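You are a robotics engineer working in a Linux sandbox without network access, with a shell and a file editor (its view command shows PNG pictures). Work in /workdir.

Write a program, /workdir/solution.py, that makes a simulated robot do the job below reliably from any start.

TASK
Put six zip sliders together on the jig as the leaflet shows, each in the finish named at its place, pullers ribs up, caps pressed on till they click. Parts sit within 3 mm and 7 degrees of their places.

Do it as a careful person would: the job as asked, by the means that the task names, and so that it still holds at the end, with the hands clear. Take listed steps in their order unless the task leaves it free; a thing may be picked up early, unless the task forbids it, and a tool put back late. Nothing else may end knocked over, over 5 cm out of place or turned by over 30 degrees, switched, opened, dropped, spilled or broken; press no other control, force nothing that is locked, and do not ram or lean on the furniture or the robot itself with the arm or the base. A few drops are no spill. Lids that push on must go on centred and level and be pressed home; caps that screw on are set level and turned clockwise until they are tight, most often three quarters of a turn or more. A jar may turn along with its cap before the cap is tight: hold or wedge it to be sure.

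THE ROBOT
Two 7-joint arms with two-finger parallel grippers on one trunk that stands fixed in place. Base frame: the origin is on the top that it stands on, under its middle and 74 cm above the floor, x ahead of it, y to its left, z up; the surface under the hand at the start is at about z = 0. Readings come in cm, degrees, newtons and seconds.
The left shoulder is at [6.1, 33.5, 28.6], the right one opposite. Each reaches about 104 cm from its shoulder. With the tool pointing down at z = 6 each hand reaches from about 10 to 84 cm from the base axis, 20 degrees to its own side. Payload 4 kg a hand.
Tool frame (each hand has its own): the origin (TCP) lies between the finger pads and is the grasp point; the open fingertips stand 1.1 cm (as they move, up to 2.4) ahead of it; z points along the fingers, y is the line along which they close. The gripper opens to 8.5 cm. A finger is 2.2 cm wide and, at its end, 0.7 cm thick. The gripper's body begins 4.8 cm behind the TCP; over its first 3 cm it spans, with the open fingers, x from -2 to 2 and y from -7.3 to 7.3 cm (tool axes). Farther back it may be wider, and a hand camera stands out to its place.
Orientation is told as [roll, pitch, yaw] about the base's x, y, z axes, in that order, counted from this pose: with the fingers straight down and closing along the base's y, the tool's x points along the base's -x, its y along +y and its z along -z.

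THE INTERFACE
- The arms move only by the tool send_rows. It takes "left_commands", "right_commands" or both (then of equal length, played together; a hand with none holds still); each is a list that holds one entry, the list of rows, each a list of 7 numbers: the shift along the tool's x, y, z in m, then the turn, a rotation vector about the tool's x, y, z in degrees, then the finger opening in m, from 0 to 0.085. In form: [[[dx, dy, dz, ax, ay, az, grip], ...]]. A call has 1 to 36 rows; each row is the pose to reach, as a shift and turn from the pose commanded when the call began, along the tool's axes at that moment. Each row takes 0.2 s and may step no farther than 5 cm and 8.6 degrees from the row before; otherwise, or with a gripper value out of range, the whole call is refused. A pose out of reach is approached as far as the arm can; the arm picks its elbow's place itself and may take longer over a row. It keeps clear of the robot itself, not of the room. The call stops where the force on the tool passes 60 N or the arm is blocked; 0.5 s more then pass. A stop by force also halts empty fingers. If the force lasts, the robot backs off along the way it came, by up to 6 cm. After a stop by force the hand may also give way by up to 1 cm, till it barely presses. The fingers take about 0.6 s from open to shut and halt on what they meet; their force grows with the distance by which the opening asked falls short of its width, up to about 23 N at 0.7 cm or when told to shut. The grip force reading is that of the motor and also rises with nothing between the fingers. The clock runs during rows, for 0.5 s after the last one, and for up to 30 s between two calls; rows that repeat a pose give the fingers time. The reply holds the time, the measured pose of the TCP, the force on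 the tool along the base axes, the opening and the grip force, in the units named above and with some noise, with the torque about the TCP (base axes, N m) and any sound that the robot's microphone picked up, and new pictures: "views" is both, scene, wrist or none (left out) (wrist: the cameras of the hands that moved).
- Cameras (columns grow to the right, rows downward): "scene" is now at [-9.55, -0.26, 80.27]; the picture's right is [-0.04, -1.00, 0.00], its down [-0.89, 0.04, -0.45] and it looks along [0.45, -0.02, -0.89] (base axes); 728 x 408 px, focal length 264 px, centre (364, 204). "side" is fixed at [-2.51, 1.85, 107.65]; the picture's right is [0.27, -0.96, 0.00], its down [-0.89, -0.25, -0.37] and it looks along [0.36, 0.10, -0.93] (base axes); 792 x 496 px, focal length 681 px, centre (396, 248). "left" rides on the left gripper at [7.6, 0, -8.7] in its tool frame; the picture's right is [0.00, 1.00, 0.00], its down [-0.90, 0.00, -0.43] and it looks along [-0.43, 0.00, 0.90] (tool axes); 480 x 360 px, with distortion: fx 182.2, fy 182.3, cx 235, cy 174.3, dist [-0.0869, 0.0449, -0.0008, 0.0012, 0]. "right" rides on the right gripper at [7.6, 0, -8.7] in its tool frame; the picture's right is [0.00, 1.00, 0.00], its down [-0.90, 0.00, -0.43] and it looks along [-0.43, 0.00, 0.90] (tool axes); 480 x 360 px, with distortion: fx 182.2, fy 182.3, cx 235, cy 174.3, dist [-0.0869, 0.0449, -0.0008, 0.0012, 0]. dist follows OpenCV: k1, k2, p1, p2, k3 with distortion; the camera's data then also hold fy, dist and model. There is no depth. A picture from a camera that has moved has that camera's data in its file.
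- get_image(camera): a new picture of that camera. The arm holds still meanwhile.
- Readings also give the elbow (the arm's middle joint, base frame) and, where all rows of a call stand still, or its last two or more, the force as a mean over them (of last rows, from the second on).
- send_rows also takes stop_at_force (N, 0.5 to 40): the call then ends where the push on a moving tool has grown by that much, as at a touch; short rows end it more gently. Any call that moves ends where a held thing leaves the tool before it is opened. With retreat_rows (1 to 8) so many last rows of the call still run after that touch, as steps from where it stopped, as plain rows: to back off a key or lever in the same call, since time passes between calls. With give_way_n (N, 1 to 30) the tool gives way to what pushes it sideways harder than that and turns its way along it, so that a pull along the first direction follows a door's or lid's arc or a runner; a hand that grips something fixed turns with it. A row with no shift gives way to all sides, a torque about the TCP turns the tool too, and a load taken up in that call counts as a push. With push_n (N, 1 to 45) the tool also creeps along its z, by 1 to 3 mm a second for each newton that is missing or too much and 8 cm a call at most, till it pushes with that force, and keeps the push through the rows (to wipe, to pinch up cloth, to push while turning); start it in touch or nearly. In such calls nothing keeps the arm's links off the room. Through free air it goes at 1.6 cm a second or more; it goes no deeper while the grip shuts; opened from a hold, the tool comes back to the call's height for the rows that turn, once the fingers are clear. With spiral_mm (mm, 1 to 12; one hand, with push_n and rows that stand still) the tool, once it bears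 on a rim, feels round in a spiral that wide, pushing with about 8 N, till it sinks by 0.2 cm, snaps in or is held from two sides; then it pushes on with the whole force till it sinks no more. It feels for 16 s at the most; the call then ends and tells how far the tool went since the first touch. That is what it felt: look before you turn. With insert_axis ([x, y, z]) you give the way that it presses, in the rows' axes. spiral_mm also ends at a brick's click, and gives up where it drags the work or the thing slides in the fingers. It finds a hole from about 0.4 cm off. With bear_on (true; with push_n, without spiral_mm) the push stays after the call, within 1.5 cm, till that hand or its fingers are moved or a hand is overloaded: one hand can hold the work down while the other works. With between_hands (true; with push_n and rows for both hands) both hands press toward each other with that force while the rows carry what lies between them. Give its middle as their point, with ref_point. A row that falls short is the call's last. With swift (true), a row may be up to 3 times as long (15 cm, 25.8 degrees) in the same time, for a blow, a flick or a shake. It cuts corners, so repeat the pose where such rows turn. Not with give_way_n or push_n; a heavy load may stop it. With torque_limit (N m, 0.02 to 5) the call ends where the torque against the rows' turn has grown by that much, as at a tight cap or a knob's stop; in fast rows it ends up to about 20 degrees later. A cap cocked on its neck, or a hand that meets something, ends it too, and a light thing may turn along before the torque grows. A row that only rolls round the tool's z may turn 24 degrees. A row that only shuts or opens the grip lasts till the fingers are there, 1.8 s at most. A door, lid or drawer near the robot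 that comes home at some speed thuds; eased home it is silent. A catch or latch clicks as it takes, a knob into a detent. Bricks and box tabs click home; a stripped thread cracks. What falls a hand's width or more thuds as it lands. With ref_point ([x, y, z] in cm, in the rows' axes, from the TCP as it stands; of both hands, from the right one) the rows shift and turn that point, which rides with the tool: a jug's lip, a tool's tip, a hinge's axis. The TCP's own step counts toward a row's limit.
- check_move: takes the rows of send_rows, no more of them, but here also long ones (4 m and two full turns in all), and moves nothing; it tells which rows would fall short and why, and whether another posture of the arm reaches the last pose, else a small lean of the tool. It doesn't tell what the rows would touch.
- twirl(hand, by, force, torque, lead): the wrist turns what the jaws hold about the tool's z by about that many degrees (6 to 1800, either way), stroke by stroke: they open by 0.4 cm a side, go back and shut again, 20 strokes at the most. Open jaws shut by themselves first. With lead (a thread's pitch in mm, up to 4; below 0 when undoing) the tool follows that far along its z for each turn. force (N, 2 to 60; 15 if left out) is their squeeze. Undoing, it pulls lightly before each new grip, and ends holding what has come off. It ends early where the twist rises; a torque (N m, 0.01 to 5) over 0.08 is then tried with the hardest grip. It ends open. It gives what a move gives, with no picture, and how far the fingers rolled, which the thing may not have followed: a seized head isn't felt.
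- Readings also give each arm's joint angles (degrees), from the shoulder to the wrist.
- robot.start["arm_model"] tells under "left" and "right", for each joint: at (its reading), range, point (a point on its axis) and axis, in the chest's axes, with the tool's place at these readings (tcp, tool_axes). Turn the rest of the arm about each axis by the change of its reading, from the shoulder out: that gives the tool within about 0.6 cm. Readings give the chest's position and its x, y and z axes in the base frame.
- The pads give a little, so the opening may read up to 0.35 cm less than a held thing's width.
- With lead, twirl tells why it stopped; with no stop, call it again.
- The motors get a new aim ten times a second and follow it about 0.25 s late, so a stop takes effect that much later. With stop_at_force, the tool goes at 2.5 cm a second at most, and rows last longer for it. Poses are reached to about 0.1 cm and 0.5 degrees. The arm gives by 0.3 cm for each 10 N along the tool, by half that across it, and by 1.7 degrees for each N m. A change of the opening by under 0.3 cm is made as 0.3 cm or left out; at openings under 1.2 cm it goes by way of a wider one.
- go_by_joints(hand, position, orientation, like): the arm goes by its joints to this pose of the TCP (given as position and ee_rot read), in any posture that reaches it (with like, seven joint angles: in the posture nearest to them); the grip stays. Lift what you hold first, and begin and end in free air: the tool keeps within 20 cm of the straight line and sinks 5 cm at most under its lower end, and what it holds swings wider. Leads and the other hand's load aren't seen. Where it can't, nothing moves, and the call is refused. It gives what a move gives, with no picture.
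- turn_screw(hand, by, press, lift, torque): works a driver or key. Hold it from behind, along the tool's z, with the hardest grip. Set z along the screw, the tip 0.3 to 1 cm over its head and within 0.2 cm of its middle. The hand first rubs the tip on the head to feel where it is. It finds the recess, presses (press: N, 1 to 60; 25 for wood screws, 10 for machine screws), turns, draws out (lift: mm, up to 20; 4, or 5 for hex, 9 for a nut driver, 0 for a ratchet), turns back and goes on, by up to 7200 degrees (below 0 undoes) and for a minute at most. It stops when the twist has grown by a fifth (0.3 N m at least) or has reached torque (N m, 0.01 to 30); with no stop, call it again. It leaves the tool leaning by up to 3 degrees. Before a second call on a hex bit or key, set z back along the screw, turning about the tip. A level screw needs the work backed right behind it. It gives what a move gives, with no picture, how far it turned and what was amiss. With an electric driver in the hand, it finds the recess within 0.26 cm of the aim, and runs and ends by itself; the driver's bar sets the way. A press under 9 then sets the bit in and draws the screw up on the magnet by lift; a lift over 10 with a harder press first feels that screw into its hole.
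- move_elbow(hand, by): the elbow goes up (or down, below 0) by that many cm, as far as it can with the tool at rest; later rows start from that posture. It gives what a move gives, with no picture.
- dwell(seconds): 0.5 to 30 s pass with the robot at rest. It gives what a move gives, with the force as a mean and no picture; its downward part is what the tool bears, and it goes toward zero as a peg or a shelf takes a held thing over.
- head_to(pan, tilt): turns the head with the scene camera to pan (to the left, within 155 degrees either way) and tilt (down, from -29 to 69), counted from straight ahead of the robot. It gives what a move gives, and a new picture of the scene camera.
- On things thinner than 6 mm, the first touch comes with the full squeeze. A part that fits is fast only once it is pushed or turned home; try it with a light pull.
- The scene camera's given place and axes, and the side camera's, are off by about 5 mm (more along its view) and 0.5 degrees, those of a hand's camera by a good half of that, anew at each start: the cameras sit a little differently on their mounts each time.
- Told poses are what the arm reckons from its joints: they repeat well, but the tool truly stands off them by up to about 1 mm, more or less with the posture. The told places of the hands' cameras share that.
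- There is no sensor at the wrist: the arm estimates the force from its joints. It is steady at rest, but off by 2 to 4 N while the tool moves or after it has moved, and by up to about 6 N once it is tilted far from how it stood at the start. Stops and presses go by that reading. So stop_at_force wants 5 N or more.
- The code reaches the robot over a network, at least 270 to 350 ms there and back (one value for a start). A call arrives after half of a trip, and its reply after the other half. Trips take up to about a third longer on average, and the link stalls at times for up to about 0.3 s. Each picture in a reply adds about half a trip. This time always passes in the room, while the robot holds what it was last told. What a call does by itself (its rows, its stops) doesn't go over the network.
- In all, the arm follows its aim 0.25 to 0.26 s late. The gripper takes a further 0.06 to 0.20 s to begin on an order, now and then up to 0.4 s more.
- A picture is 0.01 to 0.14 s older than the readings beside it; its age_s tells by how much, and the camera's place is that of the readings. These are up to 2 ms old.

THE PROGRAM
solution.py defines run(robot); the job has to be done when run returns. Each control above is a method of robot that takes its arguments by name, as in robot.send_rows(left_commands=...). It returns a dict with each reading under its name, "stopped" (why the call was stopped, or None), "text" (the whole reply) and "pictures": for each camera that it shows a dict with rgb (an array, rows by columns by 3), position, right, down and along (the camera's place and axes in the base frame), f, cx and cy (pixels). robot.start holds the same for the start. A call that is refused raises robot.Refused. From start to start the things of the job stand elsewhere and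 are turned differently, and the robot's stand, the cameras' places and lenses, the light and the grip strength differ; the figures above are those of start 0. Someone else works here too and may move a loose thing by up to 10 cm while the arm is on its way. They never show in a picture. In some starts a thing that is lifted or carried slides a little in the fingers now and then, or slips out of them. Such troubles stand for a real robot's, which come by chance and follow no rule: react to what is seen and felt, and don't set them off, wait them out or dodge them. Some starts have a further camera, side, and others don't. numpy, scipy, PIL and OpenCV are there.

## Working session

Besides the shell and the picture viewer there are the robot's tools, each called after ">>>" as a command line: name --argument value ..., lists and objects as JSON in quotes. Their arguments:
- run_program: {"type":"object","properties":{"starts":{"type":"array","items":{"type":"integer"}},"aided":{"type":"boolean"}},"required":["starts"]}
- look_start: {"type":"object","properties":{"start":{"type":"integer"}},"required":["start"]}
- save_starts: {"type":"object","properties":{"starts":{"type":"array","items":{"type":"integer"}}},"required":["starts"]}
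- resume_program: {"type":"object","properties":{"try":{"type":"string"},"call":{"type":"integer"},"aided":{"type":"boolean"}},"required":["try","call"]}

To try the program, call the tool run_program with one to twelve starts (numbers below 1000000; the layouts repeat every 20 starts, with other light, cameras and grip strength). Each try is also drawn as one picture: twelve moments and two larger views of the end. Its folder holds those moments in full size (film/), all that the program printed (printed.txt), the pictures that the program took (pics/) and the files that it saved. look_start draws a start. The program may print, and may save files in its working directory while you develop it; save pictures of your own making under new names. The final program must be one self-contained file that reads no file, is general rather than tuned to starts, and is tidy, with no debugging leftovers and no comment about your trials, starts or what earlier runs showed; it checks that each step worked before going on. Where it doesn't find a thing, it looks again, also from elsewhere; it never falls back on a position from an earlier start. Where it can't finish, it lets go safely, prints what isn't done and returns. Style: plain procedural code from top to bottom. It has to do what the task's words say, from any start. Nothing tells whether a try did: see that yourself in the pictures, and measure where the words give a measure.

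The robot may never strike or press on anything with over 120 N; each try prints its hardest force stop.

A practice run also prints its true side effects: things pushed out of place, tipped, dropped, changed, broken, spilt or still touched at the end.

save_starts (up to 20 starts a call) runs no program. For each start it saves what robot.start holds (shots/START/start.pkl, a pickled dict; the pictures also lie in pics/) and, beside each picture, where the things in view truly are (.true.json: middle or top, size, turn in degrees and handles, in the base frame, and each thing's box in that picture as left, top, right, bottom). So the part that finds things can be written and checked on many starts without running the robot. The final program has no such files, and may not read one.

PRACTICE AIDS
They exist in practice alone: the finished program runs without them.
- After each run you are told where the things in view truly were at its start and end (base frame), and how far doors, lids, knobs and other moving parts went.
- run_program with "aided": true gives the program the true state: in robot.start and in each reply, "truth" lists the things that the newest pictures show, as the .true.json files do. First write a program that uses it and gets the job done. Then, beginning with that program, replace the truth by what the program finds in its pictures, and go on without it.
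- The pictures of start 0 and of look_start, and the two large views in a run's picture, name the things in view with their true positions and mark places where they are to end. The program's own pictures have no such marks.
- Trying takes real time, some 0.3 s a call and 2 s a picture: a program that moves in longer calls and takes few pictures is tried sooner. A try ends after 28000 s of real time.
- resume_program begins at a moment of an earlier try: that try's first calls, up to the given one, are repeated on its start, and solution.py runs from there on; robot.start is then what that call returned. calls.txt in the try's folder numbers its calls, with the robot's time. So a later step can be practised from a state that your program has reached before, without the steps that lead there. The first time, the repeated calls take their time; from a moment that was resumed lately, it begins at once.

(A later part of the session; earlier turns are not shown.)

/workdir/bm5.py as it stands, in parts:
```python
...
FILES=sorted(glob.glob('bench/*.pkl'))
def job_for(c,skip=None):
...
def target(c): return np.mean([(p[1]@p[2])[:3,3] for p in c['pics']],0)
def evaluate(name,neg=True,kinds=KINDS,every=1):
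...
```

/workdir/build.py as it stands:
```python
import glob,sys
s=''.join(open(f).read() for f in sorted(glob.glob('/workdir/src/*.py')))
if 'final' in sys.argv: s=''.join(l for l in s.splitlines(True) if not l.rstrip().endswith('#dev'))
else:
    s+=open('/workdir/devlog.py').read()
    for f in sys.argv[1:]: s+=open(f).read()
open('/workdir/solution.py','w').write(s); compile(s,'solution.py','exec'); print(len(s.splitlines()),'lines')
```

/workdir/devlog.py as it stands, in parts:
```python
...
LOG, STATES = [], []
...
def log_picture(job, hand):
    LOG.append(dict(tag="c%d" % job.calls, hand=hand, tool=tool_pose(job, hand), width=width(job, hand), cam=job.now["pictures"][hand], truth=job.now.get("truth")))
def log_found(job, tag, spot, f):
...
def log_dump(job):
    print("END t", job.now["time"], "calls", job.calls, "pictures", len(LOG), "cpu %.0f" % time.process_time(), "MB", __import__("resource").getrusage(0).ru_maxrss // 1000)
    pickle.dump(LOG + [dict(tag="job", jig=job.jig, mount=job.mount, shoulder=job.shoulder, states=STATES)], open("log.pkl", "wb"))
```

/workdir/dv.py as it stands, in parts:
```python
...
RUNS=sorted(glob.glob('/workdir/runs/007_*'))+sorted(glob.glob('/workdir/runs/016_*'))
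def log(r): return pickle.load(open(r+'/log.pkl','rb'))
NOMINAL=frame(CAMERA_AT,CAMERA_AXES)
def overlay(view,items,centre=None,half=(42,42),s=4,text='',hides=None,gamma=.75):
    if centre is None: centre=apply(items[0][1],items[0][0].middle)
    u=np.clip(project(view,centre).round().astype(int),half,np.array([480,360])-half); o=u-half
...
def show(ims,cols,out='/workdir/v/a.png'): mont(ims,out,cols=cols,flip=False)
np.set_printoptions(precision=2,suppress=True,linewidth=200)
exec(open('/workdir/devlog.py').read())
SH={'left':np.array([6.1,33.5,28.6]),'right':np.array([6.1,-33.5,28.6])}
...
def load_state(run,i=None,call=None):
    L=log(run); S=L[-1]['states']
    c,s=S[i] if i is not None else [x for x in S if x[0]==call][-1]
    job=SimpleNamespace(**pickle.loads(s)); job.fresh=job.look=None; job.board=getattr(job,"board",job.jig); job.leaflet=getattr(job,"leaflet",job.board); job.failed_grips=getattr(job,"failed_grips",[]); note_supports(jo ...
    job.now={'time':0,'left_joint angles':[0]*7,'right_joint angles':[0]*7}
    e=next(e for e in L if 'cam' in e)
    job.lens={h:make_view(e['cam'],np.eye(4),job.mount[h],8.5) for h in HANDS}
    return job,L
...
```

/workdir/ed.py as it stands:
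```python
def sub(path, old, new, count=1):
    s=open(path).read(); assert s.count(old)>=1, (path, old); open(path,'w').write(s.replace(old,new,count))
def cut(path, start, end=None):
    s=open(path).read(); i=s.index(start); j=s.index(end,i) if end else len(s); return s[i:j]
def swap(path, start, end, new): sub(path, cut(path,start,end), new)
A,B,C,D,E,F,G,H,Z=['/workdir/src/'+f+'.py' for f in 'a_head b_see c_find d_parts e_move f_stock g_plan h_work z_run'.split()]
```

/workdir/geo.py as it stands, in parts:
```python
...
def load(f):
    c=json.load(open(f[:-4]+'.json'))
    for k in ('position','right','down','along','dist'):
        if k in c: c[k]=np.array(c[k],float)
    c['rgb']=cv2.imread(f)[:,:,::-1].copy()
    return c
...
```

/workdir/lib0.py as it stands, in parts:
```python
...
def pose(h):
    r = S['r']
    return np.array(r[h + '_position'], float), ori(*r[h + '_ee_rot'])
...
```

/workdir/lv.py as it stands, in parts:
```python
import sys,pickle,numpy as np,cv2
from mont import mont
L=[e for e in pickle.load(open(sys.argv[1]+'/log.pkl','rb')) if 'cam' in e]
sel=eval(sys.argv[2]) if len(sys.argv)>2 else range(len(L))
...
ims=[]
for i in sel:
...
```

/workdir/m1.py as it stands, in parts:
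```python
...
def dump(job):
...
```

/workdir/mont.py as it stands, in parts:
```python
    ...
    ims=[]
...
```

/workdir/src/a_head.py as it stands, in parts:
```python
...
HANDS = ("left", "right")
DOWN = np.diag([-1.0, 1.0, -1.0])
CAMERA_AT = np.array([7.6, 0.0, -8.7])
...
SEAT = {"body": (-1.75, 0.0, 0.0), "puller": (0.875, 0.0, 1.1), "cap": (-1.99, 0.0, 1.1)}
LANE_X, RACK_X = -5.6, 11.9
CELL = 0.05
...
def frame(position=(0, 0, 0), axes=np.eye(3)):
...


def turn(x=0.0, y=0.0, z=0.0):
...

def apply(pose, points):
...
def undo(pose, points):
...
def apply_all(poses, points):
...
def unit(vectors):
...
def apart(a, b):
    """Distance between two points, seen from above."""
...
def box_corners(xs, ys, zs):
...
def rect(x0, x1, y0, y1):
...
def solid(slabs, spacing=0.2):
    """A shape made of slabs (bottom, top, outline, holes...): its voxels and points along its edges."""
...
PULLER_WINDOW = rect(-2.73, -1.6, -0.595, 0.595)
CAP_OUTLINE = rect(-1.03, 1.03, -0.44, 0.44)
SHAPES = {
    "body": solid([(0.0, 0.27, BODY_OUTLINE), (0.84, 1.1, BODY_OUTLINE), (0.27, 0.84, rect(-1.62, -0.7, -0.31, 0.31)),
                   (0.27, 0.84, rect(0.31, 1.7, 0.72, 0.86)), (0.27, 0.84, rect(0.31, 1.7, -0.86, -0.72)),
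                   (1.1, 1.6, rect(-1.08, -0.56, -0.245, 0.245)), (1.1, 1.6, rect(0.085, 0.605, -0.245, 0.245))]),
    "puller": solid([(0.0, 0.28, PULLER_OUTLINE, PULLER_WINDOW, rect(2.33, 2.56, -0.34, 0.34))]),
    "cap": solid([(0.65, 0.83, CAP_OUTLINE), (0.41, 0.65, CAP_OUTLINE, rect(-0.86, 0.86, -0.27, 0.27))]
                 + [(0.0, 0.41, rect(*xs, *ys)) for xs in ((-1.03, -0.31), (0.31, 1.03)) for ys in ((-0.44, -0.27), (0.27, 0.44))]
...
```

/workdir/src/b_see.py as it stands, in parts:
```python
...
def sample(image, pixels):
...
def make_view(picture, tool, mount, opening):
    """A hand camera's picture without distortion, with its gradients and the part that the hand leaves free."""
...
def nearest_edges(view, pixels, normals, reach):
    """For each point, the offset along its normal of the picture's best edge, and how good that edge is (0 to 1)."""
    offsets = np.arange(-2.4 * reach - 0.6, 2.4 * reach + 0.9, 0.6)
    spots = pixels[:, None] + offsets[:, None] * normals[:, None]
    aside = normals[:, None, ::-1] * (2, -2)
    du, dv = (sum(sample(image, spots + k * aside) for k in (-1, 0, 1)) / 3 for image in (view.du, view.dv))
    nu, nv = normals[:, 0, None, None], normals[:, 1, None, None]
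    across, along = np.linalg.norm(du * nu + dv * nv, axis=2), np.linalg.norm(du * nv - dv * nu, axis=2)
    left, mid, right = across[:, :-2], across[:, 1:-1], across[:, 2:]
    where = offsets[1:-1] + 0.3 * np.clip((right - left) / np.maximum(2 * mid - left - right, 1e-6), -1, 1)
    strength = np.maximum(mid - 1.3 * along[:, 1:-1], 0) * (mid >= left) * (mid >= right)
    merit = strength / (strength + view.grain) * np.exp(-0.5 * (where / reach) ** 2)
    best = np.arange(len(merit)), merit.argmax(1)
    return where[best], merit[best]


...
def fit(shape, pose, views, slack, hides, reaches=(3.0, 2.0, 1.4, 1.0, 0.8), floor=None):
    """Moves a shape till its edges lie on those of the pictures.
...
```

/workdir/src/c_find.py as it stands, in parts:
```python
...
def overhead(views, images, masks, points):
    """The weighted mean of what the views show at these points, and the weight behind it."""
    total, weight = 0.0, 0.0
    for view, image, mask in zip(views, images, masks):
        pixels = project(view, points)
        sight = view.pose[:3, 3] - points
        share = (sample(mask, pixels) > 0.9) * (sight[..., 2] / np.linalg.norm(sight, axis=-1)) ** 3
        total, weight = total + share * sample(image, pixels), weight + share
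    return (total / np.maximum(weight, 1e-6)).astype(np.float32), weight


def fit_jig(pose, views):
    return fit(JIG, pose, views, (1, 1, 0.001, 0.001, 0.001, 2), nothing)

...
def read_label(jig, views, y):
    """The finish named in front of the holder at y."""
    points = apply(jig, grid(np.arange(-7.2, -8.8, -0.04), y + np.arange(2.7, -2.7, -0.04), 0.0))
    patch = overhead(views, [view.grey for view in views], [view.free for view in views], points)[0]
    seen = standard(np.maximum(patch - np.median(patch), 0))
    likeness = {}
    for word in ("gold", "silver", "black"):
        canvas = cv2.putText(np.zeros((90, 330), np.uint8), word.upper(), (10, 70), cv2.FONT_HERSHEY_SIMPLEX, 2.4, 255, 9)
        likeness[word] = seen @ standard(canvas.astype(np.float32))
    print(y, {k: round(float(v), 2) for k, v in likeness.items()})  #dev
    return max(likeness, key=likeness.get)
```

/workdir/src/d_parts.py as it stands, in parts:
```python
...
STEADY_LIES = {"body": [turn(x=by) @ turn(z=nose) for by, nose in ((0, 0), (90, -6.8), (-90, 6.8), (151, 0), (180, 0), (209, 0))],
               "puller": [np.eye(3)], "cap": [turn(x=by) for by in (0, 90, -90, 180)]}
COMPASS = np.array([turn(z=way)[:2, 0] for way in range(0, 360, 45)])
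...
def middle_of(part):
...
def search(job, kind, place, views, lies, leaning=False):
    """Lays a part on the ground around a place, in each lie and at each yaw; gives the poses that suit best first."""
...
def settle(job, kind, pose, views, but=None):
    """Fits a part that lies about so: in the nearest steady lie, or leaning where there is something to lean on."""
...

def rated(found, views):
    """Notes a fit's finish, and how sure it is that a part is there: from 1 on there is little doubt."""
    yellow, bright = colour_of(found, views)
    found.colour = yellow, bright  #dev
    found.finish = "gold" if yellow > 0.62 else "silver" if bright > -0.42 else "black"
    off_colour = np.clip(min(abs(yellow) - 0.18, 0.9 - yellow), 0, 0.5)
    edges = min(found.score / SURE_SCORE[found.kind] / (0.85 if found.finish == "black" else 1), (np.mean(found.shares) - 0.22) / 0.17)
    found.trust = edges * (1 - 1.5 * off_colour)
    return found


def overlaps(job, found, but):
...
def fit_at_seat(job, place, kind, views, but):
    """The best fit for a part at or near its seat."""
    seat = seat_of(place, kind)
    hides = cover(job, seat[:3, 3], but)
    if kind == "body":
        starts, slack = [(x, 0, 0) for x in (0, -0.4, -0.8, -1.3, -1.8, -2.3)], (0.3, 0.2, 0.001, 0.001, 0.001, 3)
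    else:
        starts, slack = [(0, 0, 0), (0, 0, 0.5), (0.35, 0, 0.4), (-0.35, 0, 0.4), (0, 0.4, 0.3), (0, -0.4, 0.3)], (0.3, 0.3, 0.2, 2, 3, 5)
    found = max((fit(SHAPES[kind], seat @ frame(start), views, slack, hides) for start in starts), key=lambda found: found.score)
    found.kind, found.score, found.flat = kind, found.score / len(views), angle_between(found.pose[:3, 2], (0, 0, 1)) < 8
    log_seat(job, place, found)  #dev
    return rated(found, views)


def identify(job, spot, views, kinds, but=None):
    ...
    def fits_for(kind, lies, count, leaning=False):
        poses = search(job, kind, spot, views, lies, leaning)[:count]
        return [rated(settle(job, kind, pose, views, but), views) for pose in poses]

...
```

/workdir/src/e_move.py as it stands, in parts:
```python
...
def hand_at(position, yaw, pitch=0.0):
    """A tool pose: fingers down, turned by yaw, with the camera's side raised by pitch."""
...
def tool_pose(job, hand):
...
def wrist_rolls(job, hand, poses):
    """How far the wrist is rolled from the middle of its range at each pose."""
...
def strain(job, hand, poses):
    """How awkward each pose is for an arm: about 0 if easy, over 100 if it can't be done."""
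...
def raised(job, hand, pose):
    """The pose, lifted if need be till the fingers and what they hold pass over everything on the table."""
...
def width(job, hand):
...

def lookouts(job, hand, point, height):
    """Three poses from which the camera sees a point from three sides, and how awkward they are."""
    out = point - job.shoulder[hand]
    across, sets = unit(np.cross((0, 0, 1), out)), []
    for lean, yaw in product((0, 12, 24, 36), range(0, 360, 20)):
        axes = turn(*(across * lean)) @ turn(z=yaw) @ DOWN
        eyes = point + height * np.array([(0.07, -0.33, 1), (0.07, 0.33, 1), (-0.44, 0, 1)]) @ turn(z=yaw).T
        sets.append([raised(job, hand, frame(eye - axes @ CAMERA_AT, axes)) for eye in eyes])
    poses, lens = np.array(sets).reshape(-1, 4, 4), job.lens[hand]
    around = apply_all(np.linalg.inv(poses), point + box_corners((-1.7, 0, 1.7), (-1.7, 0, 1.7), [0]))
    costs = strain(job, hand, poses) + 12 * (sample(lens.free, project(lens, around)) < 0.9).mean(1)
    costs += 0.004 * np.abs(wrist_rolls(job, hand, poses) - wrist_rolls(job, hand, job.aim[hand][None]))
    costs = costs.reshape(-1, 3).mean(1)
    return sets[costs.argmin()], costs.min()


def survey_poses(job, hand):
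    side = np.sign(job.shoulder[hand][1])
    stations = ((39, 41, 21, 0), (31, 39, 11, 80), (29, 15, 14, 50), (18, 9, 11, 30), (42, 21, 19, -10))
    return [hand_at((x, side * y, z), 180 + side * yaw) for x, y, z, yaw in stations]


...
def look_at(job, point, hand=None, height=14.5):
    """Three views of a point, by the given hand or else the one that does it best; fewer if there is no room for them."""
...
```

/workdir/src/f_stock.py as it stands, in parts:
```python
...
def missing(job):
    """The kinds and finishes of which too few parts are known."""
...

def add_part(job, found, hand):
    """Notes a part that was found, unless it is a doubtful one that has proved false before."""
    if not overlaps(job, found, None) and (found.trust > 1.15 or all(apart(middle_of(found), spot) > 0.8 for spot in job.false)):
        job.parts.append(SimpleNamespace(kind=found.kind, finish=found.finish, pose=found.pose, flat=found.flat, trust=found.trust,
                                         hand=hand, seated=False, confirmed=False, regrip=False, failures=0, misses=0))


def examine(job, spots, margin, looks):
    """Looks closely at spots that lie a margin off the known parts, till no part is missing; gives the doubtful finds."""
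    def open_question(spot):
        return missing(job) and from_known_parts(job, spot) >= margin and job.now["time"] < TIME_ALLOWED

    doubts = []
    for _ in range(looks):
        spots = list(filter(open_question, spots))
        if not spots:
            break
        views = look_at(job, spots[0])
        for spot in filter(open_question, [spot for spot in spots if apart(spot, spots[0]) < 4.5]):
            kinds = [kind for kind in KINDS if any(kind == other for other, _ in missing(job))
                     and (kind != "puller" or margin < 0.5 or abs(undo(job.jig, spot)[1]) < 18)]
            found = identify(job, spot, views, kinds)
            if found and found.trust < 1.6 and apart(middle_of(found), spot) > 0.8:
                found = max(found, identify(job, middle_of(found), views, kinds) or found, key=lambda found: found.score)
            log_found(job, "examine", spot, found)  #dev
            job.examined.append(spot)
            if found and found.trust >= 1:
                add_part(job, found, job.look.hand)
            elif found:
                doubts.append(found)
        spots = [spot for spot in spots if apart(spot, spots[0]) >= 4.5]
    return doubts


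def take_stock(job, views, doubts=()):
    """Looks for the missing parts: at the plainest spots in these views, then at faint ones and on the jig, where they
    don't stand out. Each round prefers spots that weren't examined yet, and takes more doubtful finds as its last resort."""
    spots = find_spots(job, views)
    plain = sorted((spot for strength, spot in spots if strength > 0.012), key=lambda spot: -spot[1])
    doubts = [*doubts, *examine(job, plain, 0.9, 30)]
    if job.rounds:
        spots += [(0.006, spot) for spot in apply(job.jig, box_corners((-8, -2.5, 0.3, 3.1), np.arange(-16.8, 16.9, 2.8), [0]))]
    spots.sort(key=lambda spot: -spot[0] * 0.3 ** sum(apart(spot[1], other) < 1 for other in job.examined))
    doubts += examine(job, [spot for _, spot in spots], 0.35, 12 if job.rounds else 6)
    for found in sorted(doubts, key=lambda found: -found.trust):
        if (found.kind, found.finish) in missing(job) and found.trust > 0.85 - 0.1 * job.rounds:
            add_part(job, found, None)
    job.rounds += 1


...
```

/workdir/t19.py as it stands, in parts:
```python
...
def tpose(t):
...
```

```bash
cd /workdir && grep -n -v -E "examine.*None|holder|seat p|press|check|lined|slid|laid|in hand" runs/024_start43/printed.txt | cut -c1-185 | sed -n '7,75p'; echo; sed -n '1,/^jig/p' runs/024_start45/printed.txt | cut -c1-185 | tail -14
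```

```text
7:  examine p16 [25.2, 41.3] black body [25.99, 41.17, 0.78] y-9 t0 flat s7.0 tr2.3 [0.73, 0.75, 0.69] [0.1, -1.2] T[b [0.01, 0.03, 0.02] y-8 t0]
8:  examine p19 [38.4, 37.9] gold body [36.99, 37.8, 1.07] y19 t30 LEAN s7.2 tr2.0 [0.55, 0.72, 0.7] [1.5, -0.5] T[g [0.01, 0.1, 0.23] y21 t29]
9:  examine p22 [42.2, 34.3] gold body [42.27, 33.52, 1.67] y-82 t0 flat s7.9 tr2.2 [0.59, 0.72, 0.61] [1.4, -0.4] T[g [0.03, 0.08, 0.03] y-82 t0]
10:  examine p25 [21.0, 33.7] silver body [20.38, 35.29, 1.47] y-127 t26 LEAN s6.4 tr1.8 [0.76, 0.47, 0.74] [0.1, 0.0] T[s [0.02, 0.11, 0.03] y-133 t26]
11:  examine p28 [25.8, 24.1] silver body [25.79, 25.07, 1.7] y-85 t0 flat s8.1 tr2.2 [0.78, 0.58, 0.75] [0.1, 0.2] T[s [0.01, 0.03, -0.0] y-85 t0]
12:  examine p31 [42.6, 16.3] silver puller [44.48, 16.54, 1.92] y2 t0 flat s10.4 tr2.5 [0.81, 0.77, 0.75] [0.1, 0.3] T[s [0.02, 0.06, -0.02] y2 t0]
13:  examine p34 [20.2, 12.9] black body [19.43, 13.15, 1.19] y157 t15 LEAN s6.2 tr2.0 [0.64, 0.65, 0.54] [0.1, -0.9] T[b [-0.03, -0.05, 0.11] y159 t16]
14:  examine p37 [43.0, 11.3] gold puller [44.45, 11.11, 1.71] y-2 t0 LEAN s5.7 tr1.4 [0.53, 0.49, 0.57] [1.6, -0.2] T[g [0.05, 0.09, 0.19] y-3 t0]
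15:  examine p40 [46.8, 6.1] black puller [44.51, 6.15, 1.92] y1 t0 flat s6.6 tr1.8 [0.53, 0.58, 0.49] [0.1, -0.7] T[b [-0.01, -0.05, -0.02] y1 t0]
16:  examine p43 [43.0, 0.7] gold puller [44.4, 0.86, 1.93] y-3 t0 flat s4.9 tr1.2 [0.48, 0.47, 0.59] [1.6, -0.2] T[g [0.1, 0.04, -0.03] y-1 t0]
17:  examine p46 [42.8, -4.1] silver puller [44.44, -4.16, 1.91] y3 t0 flat s11.5 tr2.7 [0.8, 0.64, 0.76] [0.1, 0.4] T[s [0.06, -0.04, -0.01] y3 t0]
18:  examine p49 [43.6, -10.5] black puller [44.48, -9.61, 1.9] y-2 t0 flat s7.1 tr1.8 [0.5, 0.52, 0.54] [0.1, -0.9] T[b [0.02, 0.01, -0.0] y-2 t0]
19:  examine p52 [25.5, -17.5] silver cap [26.0, -17.59, 1.3] y-11 t0 flat s2.6 tr1.4 [0.42, 0.59, 0.42] [0.1, 0.2] 
20:  examine p55 [34.7, -19.3] black cap [34.57, -19.13, 1.31] y10 t0 flat s1.7 tr0.8 [0.27, 0.39, 0.41] [0.1, -1.0] T[b [-0.07, 0.03, -0.01] y11 t0]
21:  examine p55 [32.1, -22.7] silver cap [32.76, -22.18, 1.3] y31 t0 flat s2.0 tr1.1 [0.68, 0.47, 0.38] [0.1, 0.3] T[s [-0.06, -0.02, 0.0] y33 t0]
22:  examine p58 [42.3, -20.7] gold cap [42.15, -19.99, 1.3] y105 t0 flat s2.0 tr1.1 [0.71, 0.53, 0.48] [1.4, -0.2] T[g [0.05, -0.01, -0.0] y105 t0]
23:  examine p61 [29.9, -29.1] black cap [29.19, -29.18, 1.13] y-174 t7 LEAN s2.3 tr1.5 [0.63, 0.65, 0.57] [0.1, -1.0] T[b [0.01, 0.08, 0.17] y-173 t0]
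24:  examine p64 [38.7, -30.7] gold cap [38.01, -30.75, 0.41] y151 t0 flat s2.4 tr1.3 [0.71, 0.65, 0.44] [1.4, -0.4] 
31:jig [32.75, 3.47, 1.9] leaflet [0.2, 2.0, -0.0] ['g', 'b', 's', 'b', 's', 'g'] t 364.6 missing {('cap', 'black')} 17
32:PLAN t364 c108 0 gold body [42.27, 33.52, 1.67] y-82 t0 left w1.7 o3.3 cost 6.8 lean 0 stop [27.16, 17.47, 2.74] y-0 t0
34:  shut c112 [42.46, 32.06, 3.49] F [-0.9, -0.8, 2.7] w 1.71 
35:  put down c115 [28.59, 17.53, 4.51] F [-2.4, -0.5, 0.2] w 1.71 
36:  again p86 [27.1, 17.5] gold body [27.05, 17.49, 2.7] y0 t0 flat s10.3 tr2.9 [0.76, 0.65, 0.78] [1.3, -0.2] T[g [0.05, 0.01, -0.0] y0 t0]
37:PLAN t399 c120 0 gold body [27.05, 17.49, 2.7] y0 t0 left w1.7 o3.3 cost 0.1 lean 0 FIT
40:  shut c124 [28.54, 17.48, 4.46] F [-1.3, -0.5, 0.8] w 1.75 
45:PLAN t430 c132 0 gold puller [44.45, 11.11, 1.71] y-2 t0 left w1.7 o3.3 cost 8.5 lean 15 FIT
47:  shut c136 [44.87, 11.1, 4.18] F [-2.1, 0.1, 0.3] w 1.71 
54:  again p95 [33.9, 17.4] gold puller [33.88, 17.45, 3.36] y0 t8 LEAN s8.9 tr2.1 [0.65, 0.59, 0.66] [1.7, -0.4] T[g [0.02, 0.05, 0.04] y0 t6]
55:PLAN t465 c146 0 gold puller [33.88, 17.45, 3.36] y0 t8 left w1.7 o3.3 cost 3.7 lean 23 FIT
59:  shut c153 [34.07, 17.49, 5.57] F [-1.2, -0.6, 1.7] w 1.71 
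65:PLAN t508 c163 0 gold cap [42.15, -19.99, 1.3] y105 t0 right w0.9 o2.5 cost 0.8 lean 0 FIT
70:  shut c172 [42.16, -19.96, 3.5] F [0.0, -0.6, 2.1] w 0.91 
71:  set (0, 0) 0.07 c179 [30.85, 17.45, 5.68] F [-0.4, -0.3, 3.4] w 0.91 
75:PLAN t569 c187 1 black body [19.43, 13.15, 1.19] y157 t15 right w1.7 o3.3 cost 11.9 lean 11 stop [27.15, 11.87, 2.74] y-0 t0
77:  shut c192 [17.91, 13.68, 2.88] F [0.9, 0.3, 2.1] w 1.78 
78:  put down c196 [28.29, 11.91, 4.75] F [0.6, -0.3, 1.1] w 1.75 
79:  again p111 [27.2, 11.9] black body [27.08, 11.87, 2.65] y0 t0 flat s5.5 tr1.8 [0.61, 0.52, 0.45] [0.1, -0.9] T[b [0.02, 0.03, 0.05] y0 t0]
80:PLAN t606 c201 1 black body [27.08, 11.87, 2.65] y0 t0 right w1.7 o3.3 cost 0.5 lean 0 FIT
83:  shut c205 [28.57, 11.89, 4.43] F [0.1, -1.0, 0.9] w 1.75 
88:PLAN t636 c213 2 silver body [25.79, 25.07, 1.7] y-85 t0 right w1.7 o3.3 cost 9.0 lean 0 stop [27.15, 6.27, 2.74] y-0 t0
90:  again p119 [25.8, 25.1] None
91:lost silver body [25.8, 25.1, 1.7]
92:  examine p125 [34.0, 26.9] silver body [33.61, 27.98, 1.69] y-82 t0 flat s6.7 tr1.9 [0.61, 0.59, 0.69] [0.1, 0.2] T[s [-0.01, 0.02, 0.01] y-82 t0]
103:  examine p144 [34.3, -19.5] black cap [34.63, -19.12, 1.31] y11 t0 flat s1.5 tr0.8 [0.32, 0.37, 0.36] [0.1, -1.0] T[b [-0.13, 0.02, -0.01] y11 t0]
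110:  examine p153 [24.8, -10.5] silver cap [24.61, -10.02, 2.32] y91 t180 LEAN s1.5 tr0.8 [0.5, 0.36, 0.42] [-0.1, 0.1] 
111:  examine p156 [24.8, -7.7] silver cap [24.64, -9.62, 2.17] y90 t6 LEAN s1.4 tr0.8 [0.54, 0.39, 0.73] [-0.1, 0.1] 
112:  examine p156 [24.8, -4.9] silver cap [24.66, -5.62, 2.16] y90 t7 LEAN s2.0 tr1.1 [0.59, 0.47, 0.68] [-0.1, 0.1] 
116:  examine p162 [24.8, 6.3] silver cap [24.55, 5.58, 2.27] y90 t71 LEAN s1.4 tr0.8 [0.63, 0.51, 0.43] [-0.0, -0.1] 
119:  jig share [0.33 0.75 0.54]
121:  examine p168 [24.8, 17.5] silver cap [24.48, 18.3, 2.3] y89 t0 flat s1.5 tr0.8 [0.27, 0.58, 0.49] [-0.1, -0.2] 
122:  examine p171 [24.8, 20.3] silver cap [24.46, 18.44, 2.31] y89 t0 flat s1.4 tr0.8 [0.36, 0.43, 0.56] [-0.1, -0.3] 
128:  examine p177 [30.3, -4.9] silver cap [31.57, -5.09, 2.87] y-0 t1 LEAN s1.2 tr0.7 [0.66, 0.66, 0.23] [0.1, 0.3] 
130:  examine p177 [33.1, -4.9] silver cap [31.58, -5.09, 2.87] y-1 t2 LEAN s1.2 tr0.7 [0.71, 0.65, 0.31] [0.1, 0.3] 
135:PLAN t912 c284 2 silver body [33.61, 27.98, 1.69] y-82 t0 left w1.7 o3.3 cost 6.7 lean 0 stop [27.15, 6.27, 2.74] y-0 t0
137:  shut c289 [33.82, 26.47, 3.45] F [-1.0, -0.8, 1.8] w 1.71 
138:  put down c292 [28.63, 6.22, 4.52] F [-0.5, 0.0, 1.2] w 1.71 
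139:  again p184 [27.1, 6.2] silver body [27.07, 6.2, 2.71] y0 t0 flat s7.9 tr2.2 [0.7, 0.74, 0.48] [0.1, 0.3] T[s [0.03, -0.0, -0.01] y0 t0]
140:PLAN t955 c297 2 silver body [27.07, 6.2, 2.71] y0 t0 left w1.7 o3.3 cost 0.2 lean 0 FIT
143:  shut c301 [28.58, 6.2, 4.49] F [-1.1, -1.2, 1.3] w 1.71 
148:PLAN t984 c309 3 black body [25.99, 41.17, 0.78] y-9 t0 left w1.7 o3.3 cost 10.9 lean 10 stop [27.15, 0.67, 2.74] y-0 t0
150:  shut c313 [27.72, 40.9, 2.67] F [-1.9, -0.3, 0.4] w 1.71 
151:  put down c317 [28.83, 0.66, 4.65] F [-0.1, -1.2, 0.4] w 1.71 
152:  again p192 [27.1, 0.7] black body [26.97, 0.64, 2.66] y-1 t0 flat s6.9 tr2.0 [0.62, 0.53, 0.55] [0.1, -1.0] T[b [0.13, 0.06, 0.04] y0 t0]
153:PLAN t1017 c322 3 black body [26.97, 0.64, 2.66] y-1 t0 left w1.7 o3.3 cost 0.3 lean 0 FIT
156:  shut c326 [28.48, 0.61, 4.43] F [-1.0, -0.8, 1.0] w 1.71 
161:PLAN t1047 c334 4 silver cap [24.66, -5.62, 2.16] y90 t7 right w0.9 o2.5 cost 10.8 lean 7 stop [27.16, 17.47, 2.35] y-0 t0
163:  shut c340 [24.36, -5.63, 4.53] F [1.7, -0.7, 1.6] w 0.0 
164:  again p200 [24.7, -5.6] silver cap [24.66, -5.66, 2.31] y91 t70 LEAN s1.3 tr0.7 [0.59, 0.51, 0.51] [-0.1, 0.1] 
165:PLAN t1080 c345 4 silver cap [24.66, -5.66, 2.31] y91 t70 right w2.1 o3.7 cost 15.9 lean 1 stop [27.15, 14.67, 2.5] y180 t24

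  examine p52 [22.3, -14.0] silver cap [22.05, -14.06, 1.29] y-7 t0 flat s3.4 tr1.9 [0.56, 0.79, 0.4] [0.1, 0.3] 
  examine p55 [32.9, -14.4] gold cap [32.63, -14.4, 1.32] y40 t0 flat s2.6 tr1.4 [0.51, 0.55, 0.69] [1.5, -0.2] T[g [-0.03, -0.1, -0.02] y-142 t0]
  examine p58 [27.7, -16.2] black cap [26.96, -15.47, 1.3] y141 t0 flat s2.2 tr1.4 [0.43, 0.45, 0.7] [0.1, -1.0] T[b [-0.06, -0.03, -0.0] y142 t0]
  examine p58 [29.1, -20.2] silver cap [29.55, -20.25, 1.31] y-4 t0 flat s1.3 tr0.7 [0.28, 0.48, 0.77] [0.1, 0.2] T[s [-0.05, -0.05, -0.01] y-3 t0]
  examine p61 [35.9, -21.6] gold cap [35.44, -20.94, 1.31] y126 t0 flat s2.9 tr1.6 [0.69, 0.66, 0.76] [1.5, -0.3] 
  examine p64 [44.7, -24.3] None
  examine p66 [15.9, -24.5] black cap [15.05, -24.98, 0.43] y110 t90 LEAN s3.3 tr1.4 [0.61, 0.32] [0.0, -1.1] T[b [-0.15, 0.08, 0.07] y104 t90]
  examine p69 [38.2, 31.2] None
  examine p71 [15.9, -24.5] None
  examine p74 [37.5, 21.4] None
  examine p77 [31.6, -7.8] None
  examine p80 [33.5, 46.2] None
  examine p83 [31.7, 25.4] None
jig [27.74, 8.59, 1.9] leaflet [0.4, -4.0, -0.0] ['g', 'b', 's', 'b', 's', 'g'] t 365.4 missing {('cap', 'silver')} 17
```

```bash
cd /workdir && cp -r src src_v3 && python - <<'EOF'
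from ed import *
sub(A,"CAP_OUTLINE = rect(-1.03, 1.03, -0.44, 0.44)","CAP_OUTLINE = rect(-1.0, 1.0, -0.41, 0.41)")
swap(A,'    "cap": solid(','}\nHOLDERS','''    "cap": solid([(0.65, 0.8, CAP_OUTLINE), (0.41, 0.65, CAP_OUTLINE, rect(-0.86, 0.86, -0.27, 0.27))]
                 + [(0.0, 0.41, rect(*xs, *ys)) for xs in ((-1.0, -0.31), (0.31, 1.0)) for ys in ((-0.41, -0.27), (0.27, 0.41))]
                 + [(0.0, 0.41, rect(*xs, -0.3, 0.3)) for xs in ((-1.0, -0.86), (0.86, 1.0))], 0.15),
''')
sub(B,'''    across, along = np.linalg.norm(du * nu + dv * nv, axis=2), np.linalg.norm(du * nv - dv * nu, axis=2)
''','''    rise = du * nu + dv * nv
    across, along = np.linalg.norm(rise, axis=2), np.linalg.norm(du * nv - dv * nu, axis=2)
''')
sub(B,'''    strength = np.maximum(mid - 1.3''','''    where = where + np.clip(BLOOM * rise[:, 1:-1, 0], -1, 1)
    strength = np.maximum(mid - 1.3''')
sub(B,'''np.float32)


def project''','''np.float32)
BLOOM = 0.012  # blur draws an edge toward its dark side, by this many pixels for each unit of contrast


def project''')
# look-outs with slants
swap(E,'def lookouts','def survey_poses','''def lookouts(job, hand, point, height):
    """Three poses from which the camera sees a point from three sides, and how awkward they are."""
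    across, sets = unit(np.cross((0, 0, 1), point - job.shoulder[hand])), []
    slants = np.pad(np.vstack([(0, 0), 0.3 * COMPASS, 0.6 * COMPASS]), ((0, 0), (0, 1)))
    for lean, yaw in product((0, 12, 24, 36), range(0, 360, 20)):
        axes = turn(*(across * lean)) @ turn(z=yaw) @ DOWN
        above = raised(job, hand, frame(point + (0, 0, height) - axes @ CAMERA_AT, axes))
        sets.append(np.tile(above, (len(slants), 3, 1, 1)))
        sets[-1][..., :3, 3] += height * (slants[:, None] + np.array([(0.07, -0.33, 0), (0.07, 0.33, 0), (-0.44, 0, 0)]) @ turn(z=yaw).T)
    poses, lens = np.reshape(sets, (-1, 4, 4)), job.lens[hand]
    around = apply_all(np.linalg.inv(poses), point + box_corners((-1.7, 0, 1.7), (-1.7, 0, 1.7), [0]))
    costs = strain(job, hand, poses) + 30 * (sample(lens.free, project(lens, around)) < 0.9).mean(1)
    costs += 0.004 * np.abs(wrist_rolls(job, hand, poses) - wrist_rolls(job, hand, job.aim[hand][None]))
    costs = costs.reshape(len(sets), -1, 3).mean(2) + 8 * np.linalg.norm(slants, axis=1)
    return poses.reshape(-1, 3, 4, 4)[costs.argmin()], costs.min()


''')
EOF
(python bm5.py "evaluate('new')" > v/b0.txt 2>&1 &)
cat > t26.py <<'EOF'
from dv import *
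job,L=load_state('runs/024_start41',0); del L
job.aim={h:hand_at((42,np.sign(SH[h][1])*45,22),180) for h in HANDS}; job.held=None
print(job.jig[:3,3],job.leaflet[:3,3])
t0=time.time();n=0
for x in range(49,8,-3):
    row=[]
    for y in range(52,-53,-4):
        p=np.array([x,y,1.3])
        if min(apart(p,s) for s in SH.values())<7: row.append('   '); continue
        ch=[(*lookouts(job,h,p,14.5),h) for h in HANDS]; n+=1
        poses,c,h=min(ch,key=lambda c:c[1])
        hid=max((sample(job.lens[h].free,project(job.lens[h],undo(P,p+box_corners((-1,0,1),(-1,0,1),[0]))))<.9).mean() for P in poses)
        row.append('%2d%s'%(min(c,99),'*' if hid>0 else h[0]))
    print(x,' '.join(row))
print((time.time()-t0)/n)
EOF
python t26.py; sleep 20; cat v/b0.txt
```

```text
[27.72 -1.43  1.9 ] [27.32  0.62  1.9 ]
49  2l  2l  2l  2l  2l  2l  2l  2l  2l  2l  2l  2l  2l  2l  2r  2r  2r  2r  2r  2r  2r  2r  2r  2r  2r  2r  2r
46  0l  0l  0l  0l  0l  0l  0l  0l  0l  0l  0l  0l  0l  0l  0r  0r  0r  0r  0r  0r  0r  0r  0r  0r  0r  0r  0r
43  0l  0l  0l  0l  0l  0l  0l  0l  0l  0l  0r  0r  0r  0r  0l  0l  0r  0r  0r  0r  0r  0r  0r  0r  0r  0r  0r
40  0l  0l  0l  0l  0l  0l  0l  0l  0l  0l  0l  0r  0r  0r  0l  0l  0r  0r  0r  0r  0l  0r  0r  0r  0r  0r  0r
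37  0l  0l  0l  0l  1l  1l  0r  0r  0r  0l  0l  0r  0r  0r  0r  0r  0r  0l  0l  0l  0l  1r  1r  0r  0r  0r  0r
34  0l  1l  1l  1l  1l  1l  0r  0r  0r  0r  0r  0l  0l  0r  0r  0r  0l  0l  0l  0l  0l  1r  1r  1r  1r  1r  0r
31  1l  1l  1l  2l  2l  2l  0r  0r  0r  0r  0r  0r  0l  0r  0r  0l  0l  0l  0l  0l  0l  2r  2r  2r  1r  1r  1r
28  1l  2l  2l  2l  3l  2r  0r  0r  0r  0r  0r  0r  0r  0r  0l  0l  0l  0l  0l  0l  0l  2l  3r  2r  2r  2r  1r
25  2l  2l  3l  3l  4l  2r  0r  0r  0r  0r  0r  0r  0r  0l  0l  0l  0l  0l  0l  0l  0l  2l  4r  4r  3r  2r  2r
22  2l  3l  3l  5l  5l  3r  0r  0r  0r  0r  0r  0r  0r  0r  0l  0l  0l  0l  0l  0l  0l  2l  5r  5r  3r  3r  2r
19  3l  3l  5*  6l  6l  6r  0r  0r  0r  0r  0r  0r  0r  0r  0l  0l  0l  0l  0l  0l  0l  5l  6r  6r  5r  4r  3r
16  3l  5l  6l  7l  8l  7r  2r  2r  0r  0r  0r  0r  0r  1r  0l  0l  0l  0l  0l  0l  2l  6l  8r  7r  6r  5r  3r
13  3l  5l  6l  8l 10l 10l  5r  2r  0r  0r  0r  2r  2r  3l  2l  2l  0l  0l  0l  2l  4l  9r  9r  8r  6r  6r  4r
10  5l  6l  7l  9l              3r  1r  0r  1r  3r  5r  5l  5l  3l  1l  0l  0l  2l              9r  7r  6r  4r
0.01860690821883499
```

```bash
cd /workdir && sleep 45; cat v/b0.txt; cat > t27.py <<'EOF'
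import sys
sys.argv=['','pass']
exec(open('bm5.py').read())
R,N=evaluate('caps',kinds=['cap'])
rows=sorted(R[('cap','black','loose')]+R[('cap','light','loose')],key=lambda r:r[0])
ims=[]
for r in rows[:3]:
    c=pickle.load(open(FILES[r[-1]],'rb')); views=[make_view(*p) for p in c['pics']]; tg=target(c)
    t=min([t for t in c['truth'] if 'cap' in t['name']],key=lambda t:apart(t['centre'],tg))
    f=fit(SHAPES['cap'],tpose(t),views,(0.3,0.3,0.02,.001,.001,5),nothing)
    for v,s in zip(views,f.shares): ims+=[overlay(v,[(SHAPES['cap'],f.pose)],centre=np.array(t['centre']),half=(26,26),s=3,text='%d %.2f s%.1f'%(r[-1],s,r[0]))]
for sc,sh,ci in sorted(N['cap'])[::-1][:15]:
    c=pickle.load(open(FILES[ci],'rb')); views=[make_view(*p) for p in c['pics']]
    w=[w for w in c['what'] if w[0]=='examine' and min(apart(t['centre'],w[1:3]) for t in c['truth'])>4.2 and (w[3]=='None' or abs(undo(c['jig'],(w[1],w[2],0))[0]+8)<1)][0]
    job=job_for(c); f=max([settle(job,'cap',p,views) for p in search(job,'cap',np.array([w[1],w[2],1.3]),views,STEADY_LIES['cap'][:1])[:2]],key=lambda f:f.score)
    for v,s in zip(views,f.shares): ims+=[overlay(v,[(SHAPES['cap'],f.pose)],half=(26,26),s=3,text='N%d %.2f s%.1f'%(ci,s,f.score))]
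show(ims,9)
EOF
python t27.py
```

```text
== new 82s
body black jig     [2.6 3.3 4.1] [0.42 0.47 0.55] 
body black loose   [5.  5.5 6.7] [0.48 0.54 0.63] 
body light jig     [3.8 4.3 5.3] [0.52 0.59 0.65] 
body light loose   [5.8 6.6 7.4] [0.54 0.59 0.66] 
cap black loose    [1.6 1.9 2.3] [0.42 0.54 0.6 ] 
cap light loose    [2.  2.3 2.7] [0.47 0.55 0.63] 
puller black jig   [3.6 5.  6.7] [0.43 0.46 0.52] z -0.14 sd [0.1  0.06 0.09]
puller black loose [7.  7.2 7.5] [0.56 0.56 0.59] z -0.10 sd [0.03 0.08 0.03]
puller light jig   [6.4 8.5 9.5] [0.54 0.61 0.65] z -0.12 sd [0.06 0.06 0.06]
puller light loose [ 6.3  7.4 10.6] [0.56 0.59 0.7 ] z -0.05 sd [0.04 0.07 0.06]
neg body 94 score [-1.33 -0.77] [ 0.55  0.16  0.04  0.03 -0.03] share [0.38 0.18 0.21 0.22 0.29] [ 40 312  82  58 411]
neg puller 33 score [0.41 1.11] [3.48 1.8  1.74 1.74 1.71] share [0.68 0.4  0.4  0.4  0.42] [ 36 132 414 312 156]
neg cap 94 score [0.36 0.81] [2.68 2.6  2.53 2.   1.85] share [0.52 0.53 0.5  0.46 0.46] [123 332 457 101  77]
== caps 23s
cap black loose    [1.7 2.  2.4] [0.46 0.53 0.59] 
cap light loose    [1.7 2.3 2.6] [0.38 0.51 0.61] 
neg cap 94 score [0.36 0.81] [2.68 2.6  2.53 2.   1.85] share [0.52 0.53 0.5  0.46 0.46] [123 332 457 101  77]
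```

View /workdir/v/a.png

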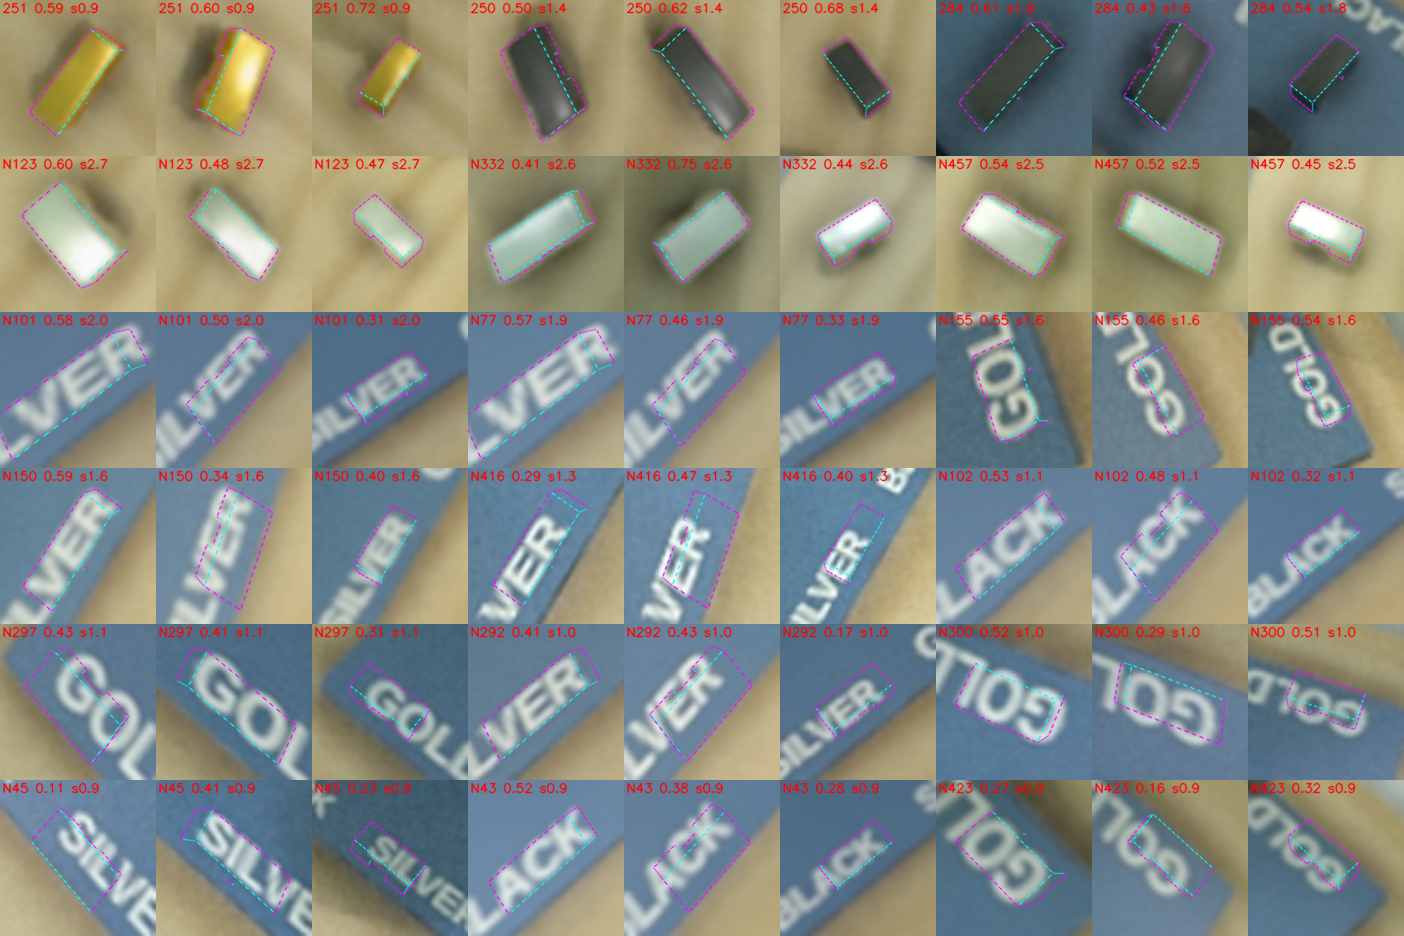

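```bash
cd /workdir && python - <<'EOF'
from ed import *
import re
s=open(D).read()
s=s.replace("def rated(found, views):","def rated(job, found, views):").replace("rated(found, views)","rated(job, found, views)").replace("rated(settle(","rated(job, settle(")
open(D,'w').write(s)
sub(D,"""    found.trust = edges * (1 - 1.5 * off_colour)
""","""    ends = undo(job.jig, apply(found.pose, SHAPES[found.kind].middle + [(-1, 0, 0), (1, 0, 0)]))
    on_lettering = found.kind == "cap" and found.finish != "gold" and (np.abs(ends[:, :2] - (LABEL_X, 0)) < (0.55, 17)).all()
    found.trust = edges * (1 - 1.5 * off_colour) * (0.55 if on_lettering else 1)
""")
sub(A,"LANE_X, RACK_X = -5.6, 11.9","LABEL_X, LANE_X, RACK_X = -8.05, -5.6, 11.9")
sub(C,"np.arange(-7.2, -8.8, -0.04)","LABEL_X + np.arange(0.85, -0.75, -0.04)")
sub(F,"box_corners((-8, -2.5, 0.3, 3.1)","box_corners((LABEL_X, -2.5, 0.3, 3.1)")
sub(D,"""    found.kind, found.score, found.flat = kind,""","""    found.pose[2, 3] = max(found.pose[2, 3], seat[2, 3])
    found.kind, found.score, found.flat = kind,""")
swap(F,'def add_part','def examine','''def add_part(job, found, hand):
    """Notes a part that was found; if it is at all doubtful, only one that is missing and hasn't proved false before."""
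    likely = (found.kind, found.finish) in missing(job) and all(apart(middle_of(found), spot) > 0.8 for spot in job.false)
    if (likely or found.trust > 1.25) and not overlaps(job, found, None):
        job.parts.append(SimpleNamespace(kind=found.kind, finish=found.finish, pose=found.pose, flat=found.flat, trust=found.trust,
                                         hand=hand, seated=False, confirmed=False, regrip=False, failures=0, misses=0))


''')
sub(F,"""        views = look_at(job, spots[0])
""","""        views, again = look_at(job, spots[0]), []
""")
sub(F,"""                doubts.append(found)
        spots = [spot for spot in spots if apart(spot, spots[0]) >= 4.5]
""","""                doubts.append(found)
                again += [middle_of(found)] * (apart(middle_of(found), spots[0]) > 2.5)
        spots = again + [spot for spot in spots if apart(spot, spots[0]) >= 4.5]
""")
sub(F,"""        if (found.kind, found.finish) in missing(job) and found.trust > 0.85 - 0.1 * job.rounds:""","""        if found.trust > 0.85 - 0.1 * job.rounds:""")
sub('devlog.py','''    LOG.append(dict(tag="c%d" % job.calls, hand=hand, tool=tool_pose(job, hand), width=width(job, hand), cam=job.now["pictures"][hand], truth=job.now.get("truth")))''',
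'''    LOG.append({})
    with open("log.pkl", "ab" if len(LOG) > 1 else "wb") as f:
        pickle.dump(dict(tag="c%d" % job.calls, hand=hand, tool=tool_pose(job, hand), width=width(job, hand), cam=job.now["pictures"][hand], truth=job.now.get("truth")), f)''')
sub('devlog.py','''pickle.dump(LOG + [dict(tag="job", jig=job.jig, mount=job.mount, shoulder=job.shoulder, states=STATES)], open("log.pkl", "wb"))''',
'''pickle.dump(dict(tag="job", jig=job.jig, mount=job.mount, shoulder=job.shoulder, states=STATES), open("log.pkl", "ab"))''')
sub('dv.py',"def log(r): return pickle.load(open(r+'/log.pkl','rb'))","""def log(r):
    f=open(r+'/log.pkl','rb'); L=[]
    while f.peek(1): L.append(pickle.load(f))
    return L[0] if isinstance(L[0],list) else L""")
sub('lv.py',"import sys,pickle,numpy as np,cv2\nfrom mont import mont\nL=[e for e in pickle.load(open(sys.argv[1]+'/log.pkl','rb')) if 'cam' in e]","from dv import *\nL=[e for e in log(sys.argv[1]) if 'cam' in e]")
EOF
grep -n "rated(" src/*.py; sed -n 45,56p runs/024_start43/printed.txt | cut -c1-200; python build.py
```

```text
src/d_parts.py:225:def rated(job, found, views):
src/d_parts.py:272:    return rated(job, found, views)
src/d_parts.py:279:        return [rated(job, settle(job, kind, pose, views, but), views) for pose in poses]
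PLAN t430 c132 0 gold puller [44.45, 11.11, 1.71] y-2 t0 left w1.7 o3.3 cost 8.5 lean 15 FIT
  check 0.12 [0.56]
  shut c136 [44.87, 11.1, 4.18] F [-2.1, 0.1, 0.3] w 1.71 
  in hand p92 [-0.23, -0.0, 0.0] [0.0, 0.8, -0.0] s5.3 [0.74] T[g [0.08, 0.07, 0.29] y0 t0]
  laid c141 [34.28, 17.52, 5.77] F [-0.6, -0.3, 4.0] w 1.68 
  seat p95 puller [0.26, 0.0, 0.22] [-1.3, 7.9, 0.3] s8.8 [0.65, 0.59, 0.66] T[g [0.02, 0.05, 0.04] y0 t6]
  holder [ 0.03 -0.01  0.  ] [0.41 0.55 0.48]
  seat p95 body [-0.04, -0.03, -0.0] [-0.0, -0.0, -0.2] s4.9 [0.82, 0.53, 0.76] T[g [0.01, 0.07, 0.0] y0 t0]
  seat p95 puller [0.25, -0.0, 0.22] [-1.3, 8.0, 0.2] s8.9 [0.65, 0.59, 0.66] T[g [0.02, 0.05, 0.04] y0 t6]
  again p95 [33.9, 17.4] gold puller [33.88, 17.45, 3.36] y0 t8 LEAN s8.9 tr2.1 [0.65, 0.59, 0.66] [1.7, -0.4] T[g [0.02, 0.05, 0.04] y0 t6]
PLAN t465 c146 0 gold puller [33.88, 17.45, 3.36] y0 t8 left w1.7 o3.3 cost 3.7 lean 23 FIT
  holder [ 0.01 -0.01  0.  ] [0.37 0.49 0.5 ]
1708 lines
```

```bash
cd /workdir && grep -h "in hand" runs/024_*/printed.txt | sed -E 's/.*in hand p[0-9]+ \[([-0-9.]+),.*\] \[[-0-9.]+, ([-0-9.]+).*\] s[-0-9.]+ \[([0-9.]+)\] T\[(.) \[([-0-9.]+), [-0-9.]+, ([-0-9.]+).* t([0-9]+)\]/\4 \1 T\5 sh\3/' | paste -sd'|' | fold -w 220; grep -h "seat p.* puller" runs/024_*/printed.txt | wc -l; for s in 41 43 45 46 47 48 49 50; do echo $s $(grep -c "PLAN.*puller" runs/024_start$s/printed.txt) $(grep -c "PLAN.*body" runs/024_start$s/printed.txt) $(grep -c "PLAN.*cap" runs/024_start$s/printed.txt); done
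```

```text
g 0.08 T0.1 sh0.63|b 0.05 T0.01 sh0.63|s 0.1 T0.03 sh0.66|b 0.26 T0.07 sh0.41|s 0.08 T0.04 sh0.62|g 0.11 T0.08 sh0.65|g -0.23 T0.08 sh0.74|g 0.06 T0.03 sh0.58|b -0.06 T0.05 sh0.52|s -0.04 T0.06 sh0.56|b -0.0 T0.13 sh0.47
|s -0.02 T0.08 sh0.68|g 0.07 T0.14 sh0.66|g -0.01 T-0.08 sh0.7|b -0.15 T0.0 sh0.53|s -0.03 T-0.0 sh0.52|b -0.03 T0.01 sh0.49|s -0.03 T0.03 sh0.71|g 0.13 T-0.02 sh0.45|g -0.03 T0.02 sh0.71|b -0.06 T-0.08 sh0.58|s -0.1 T-0
.0 sh0.57|b -0.08 T0.02 sh0.55|s 0.1 T0.04 sh0.72|g 0.01 T0.01 sh0.76|g -0.01 T-0.07 sh0.69|b 0.3 T-0.01 sh0.25|s 0.01 T0.01 sh0.61|b 0.04 T0.05 sh0.43|s -0.0 T0.06 sh0.6|g 0.28 T0.11 sh0.44|g -0.01 T0.03 sh0.58|b -0.05 
T0.18 sh0.5|b -0.09 T0.04 sh0.6|s 0.06 T0.13 sh0.67|b 0.34 T0.09 sh0.32|s 0.05 T0.09 sh0.64|g 0.05 T0.07 sh0.58|g 0.14 T-0.01 sh0.55|b -0.15 T-0.04 sh0.44|s 0.01 T-0.01 sh0.71|b -0.16 T0.02 sh0.5|s -0.04 T0.06 sh0.51|g 0
.05 T0.06 sh0.62|g 0.08 T0.0 sh0.69|b -0.03 T-0.04 sh0.4|s -0.09 T0.01 sh0.56|b -0.05 T0.04 sh0.49|s -0.09 T-0.04 sh0.6|g -0.02 T-0.0 sh0.65
91
41 6 13 3
43 7 13 12
45 6 15 9
46 6 12 11
47 6 13 10
48 8 12 9
49 7 14 9
50 6 12 9
```

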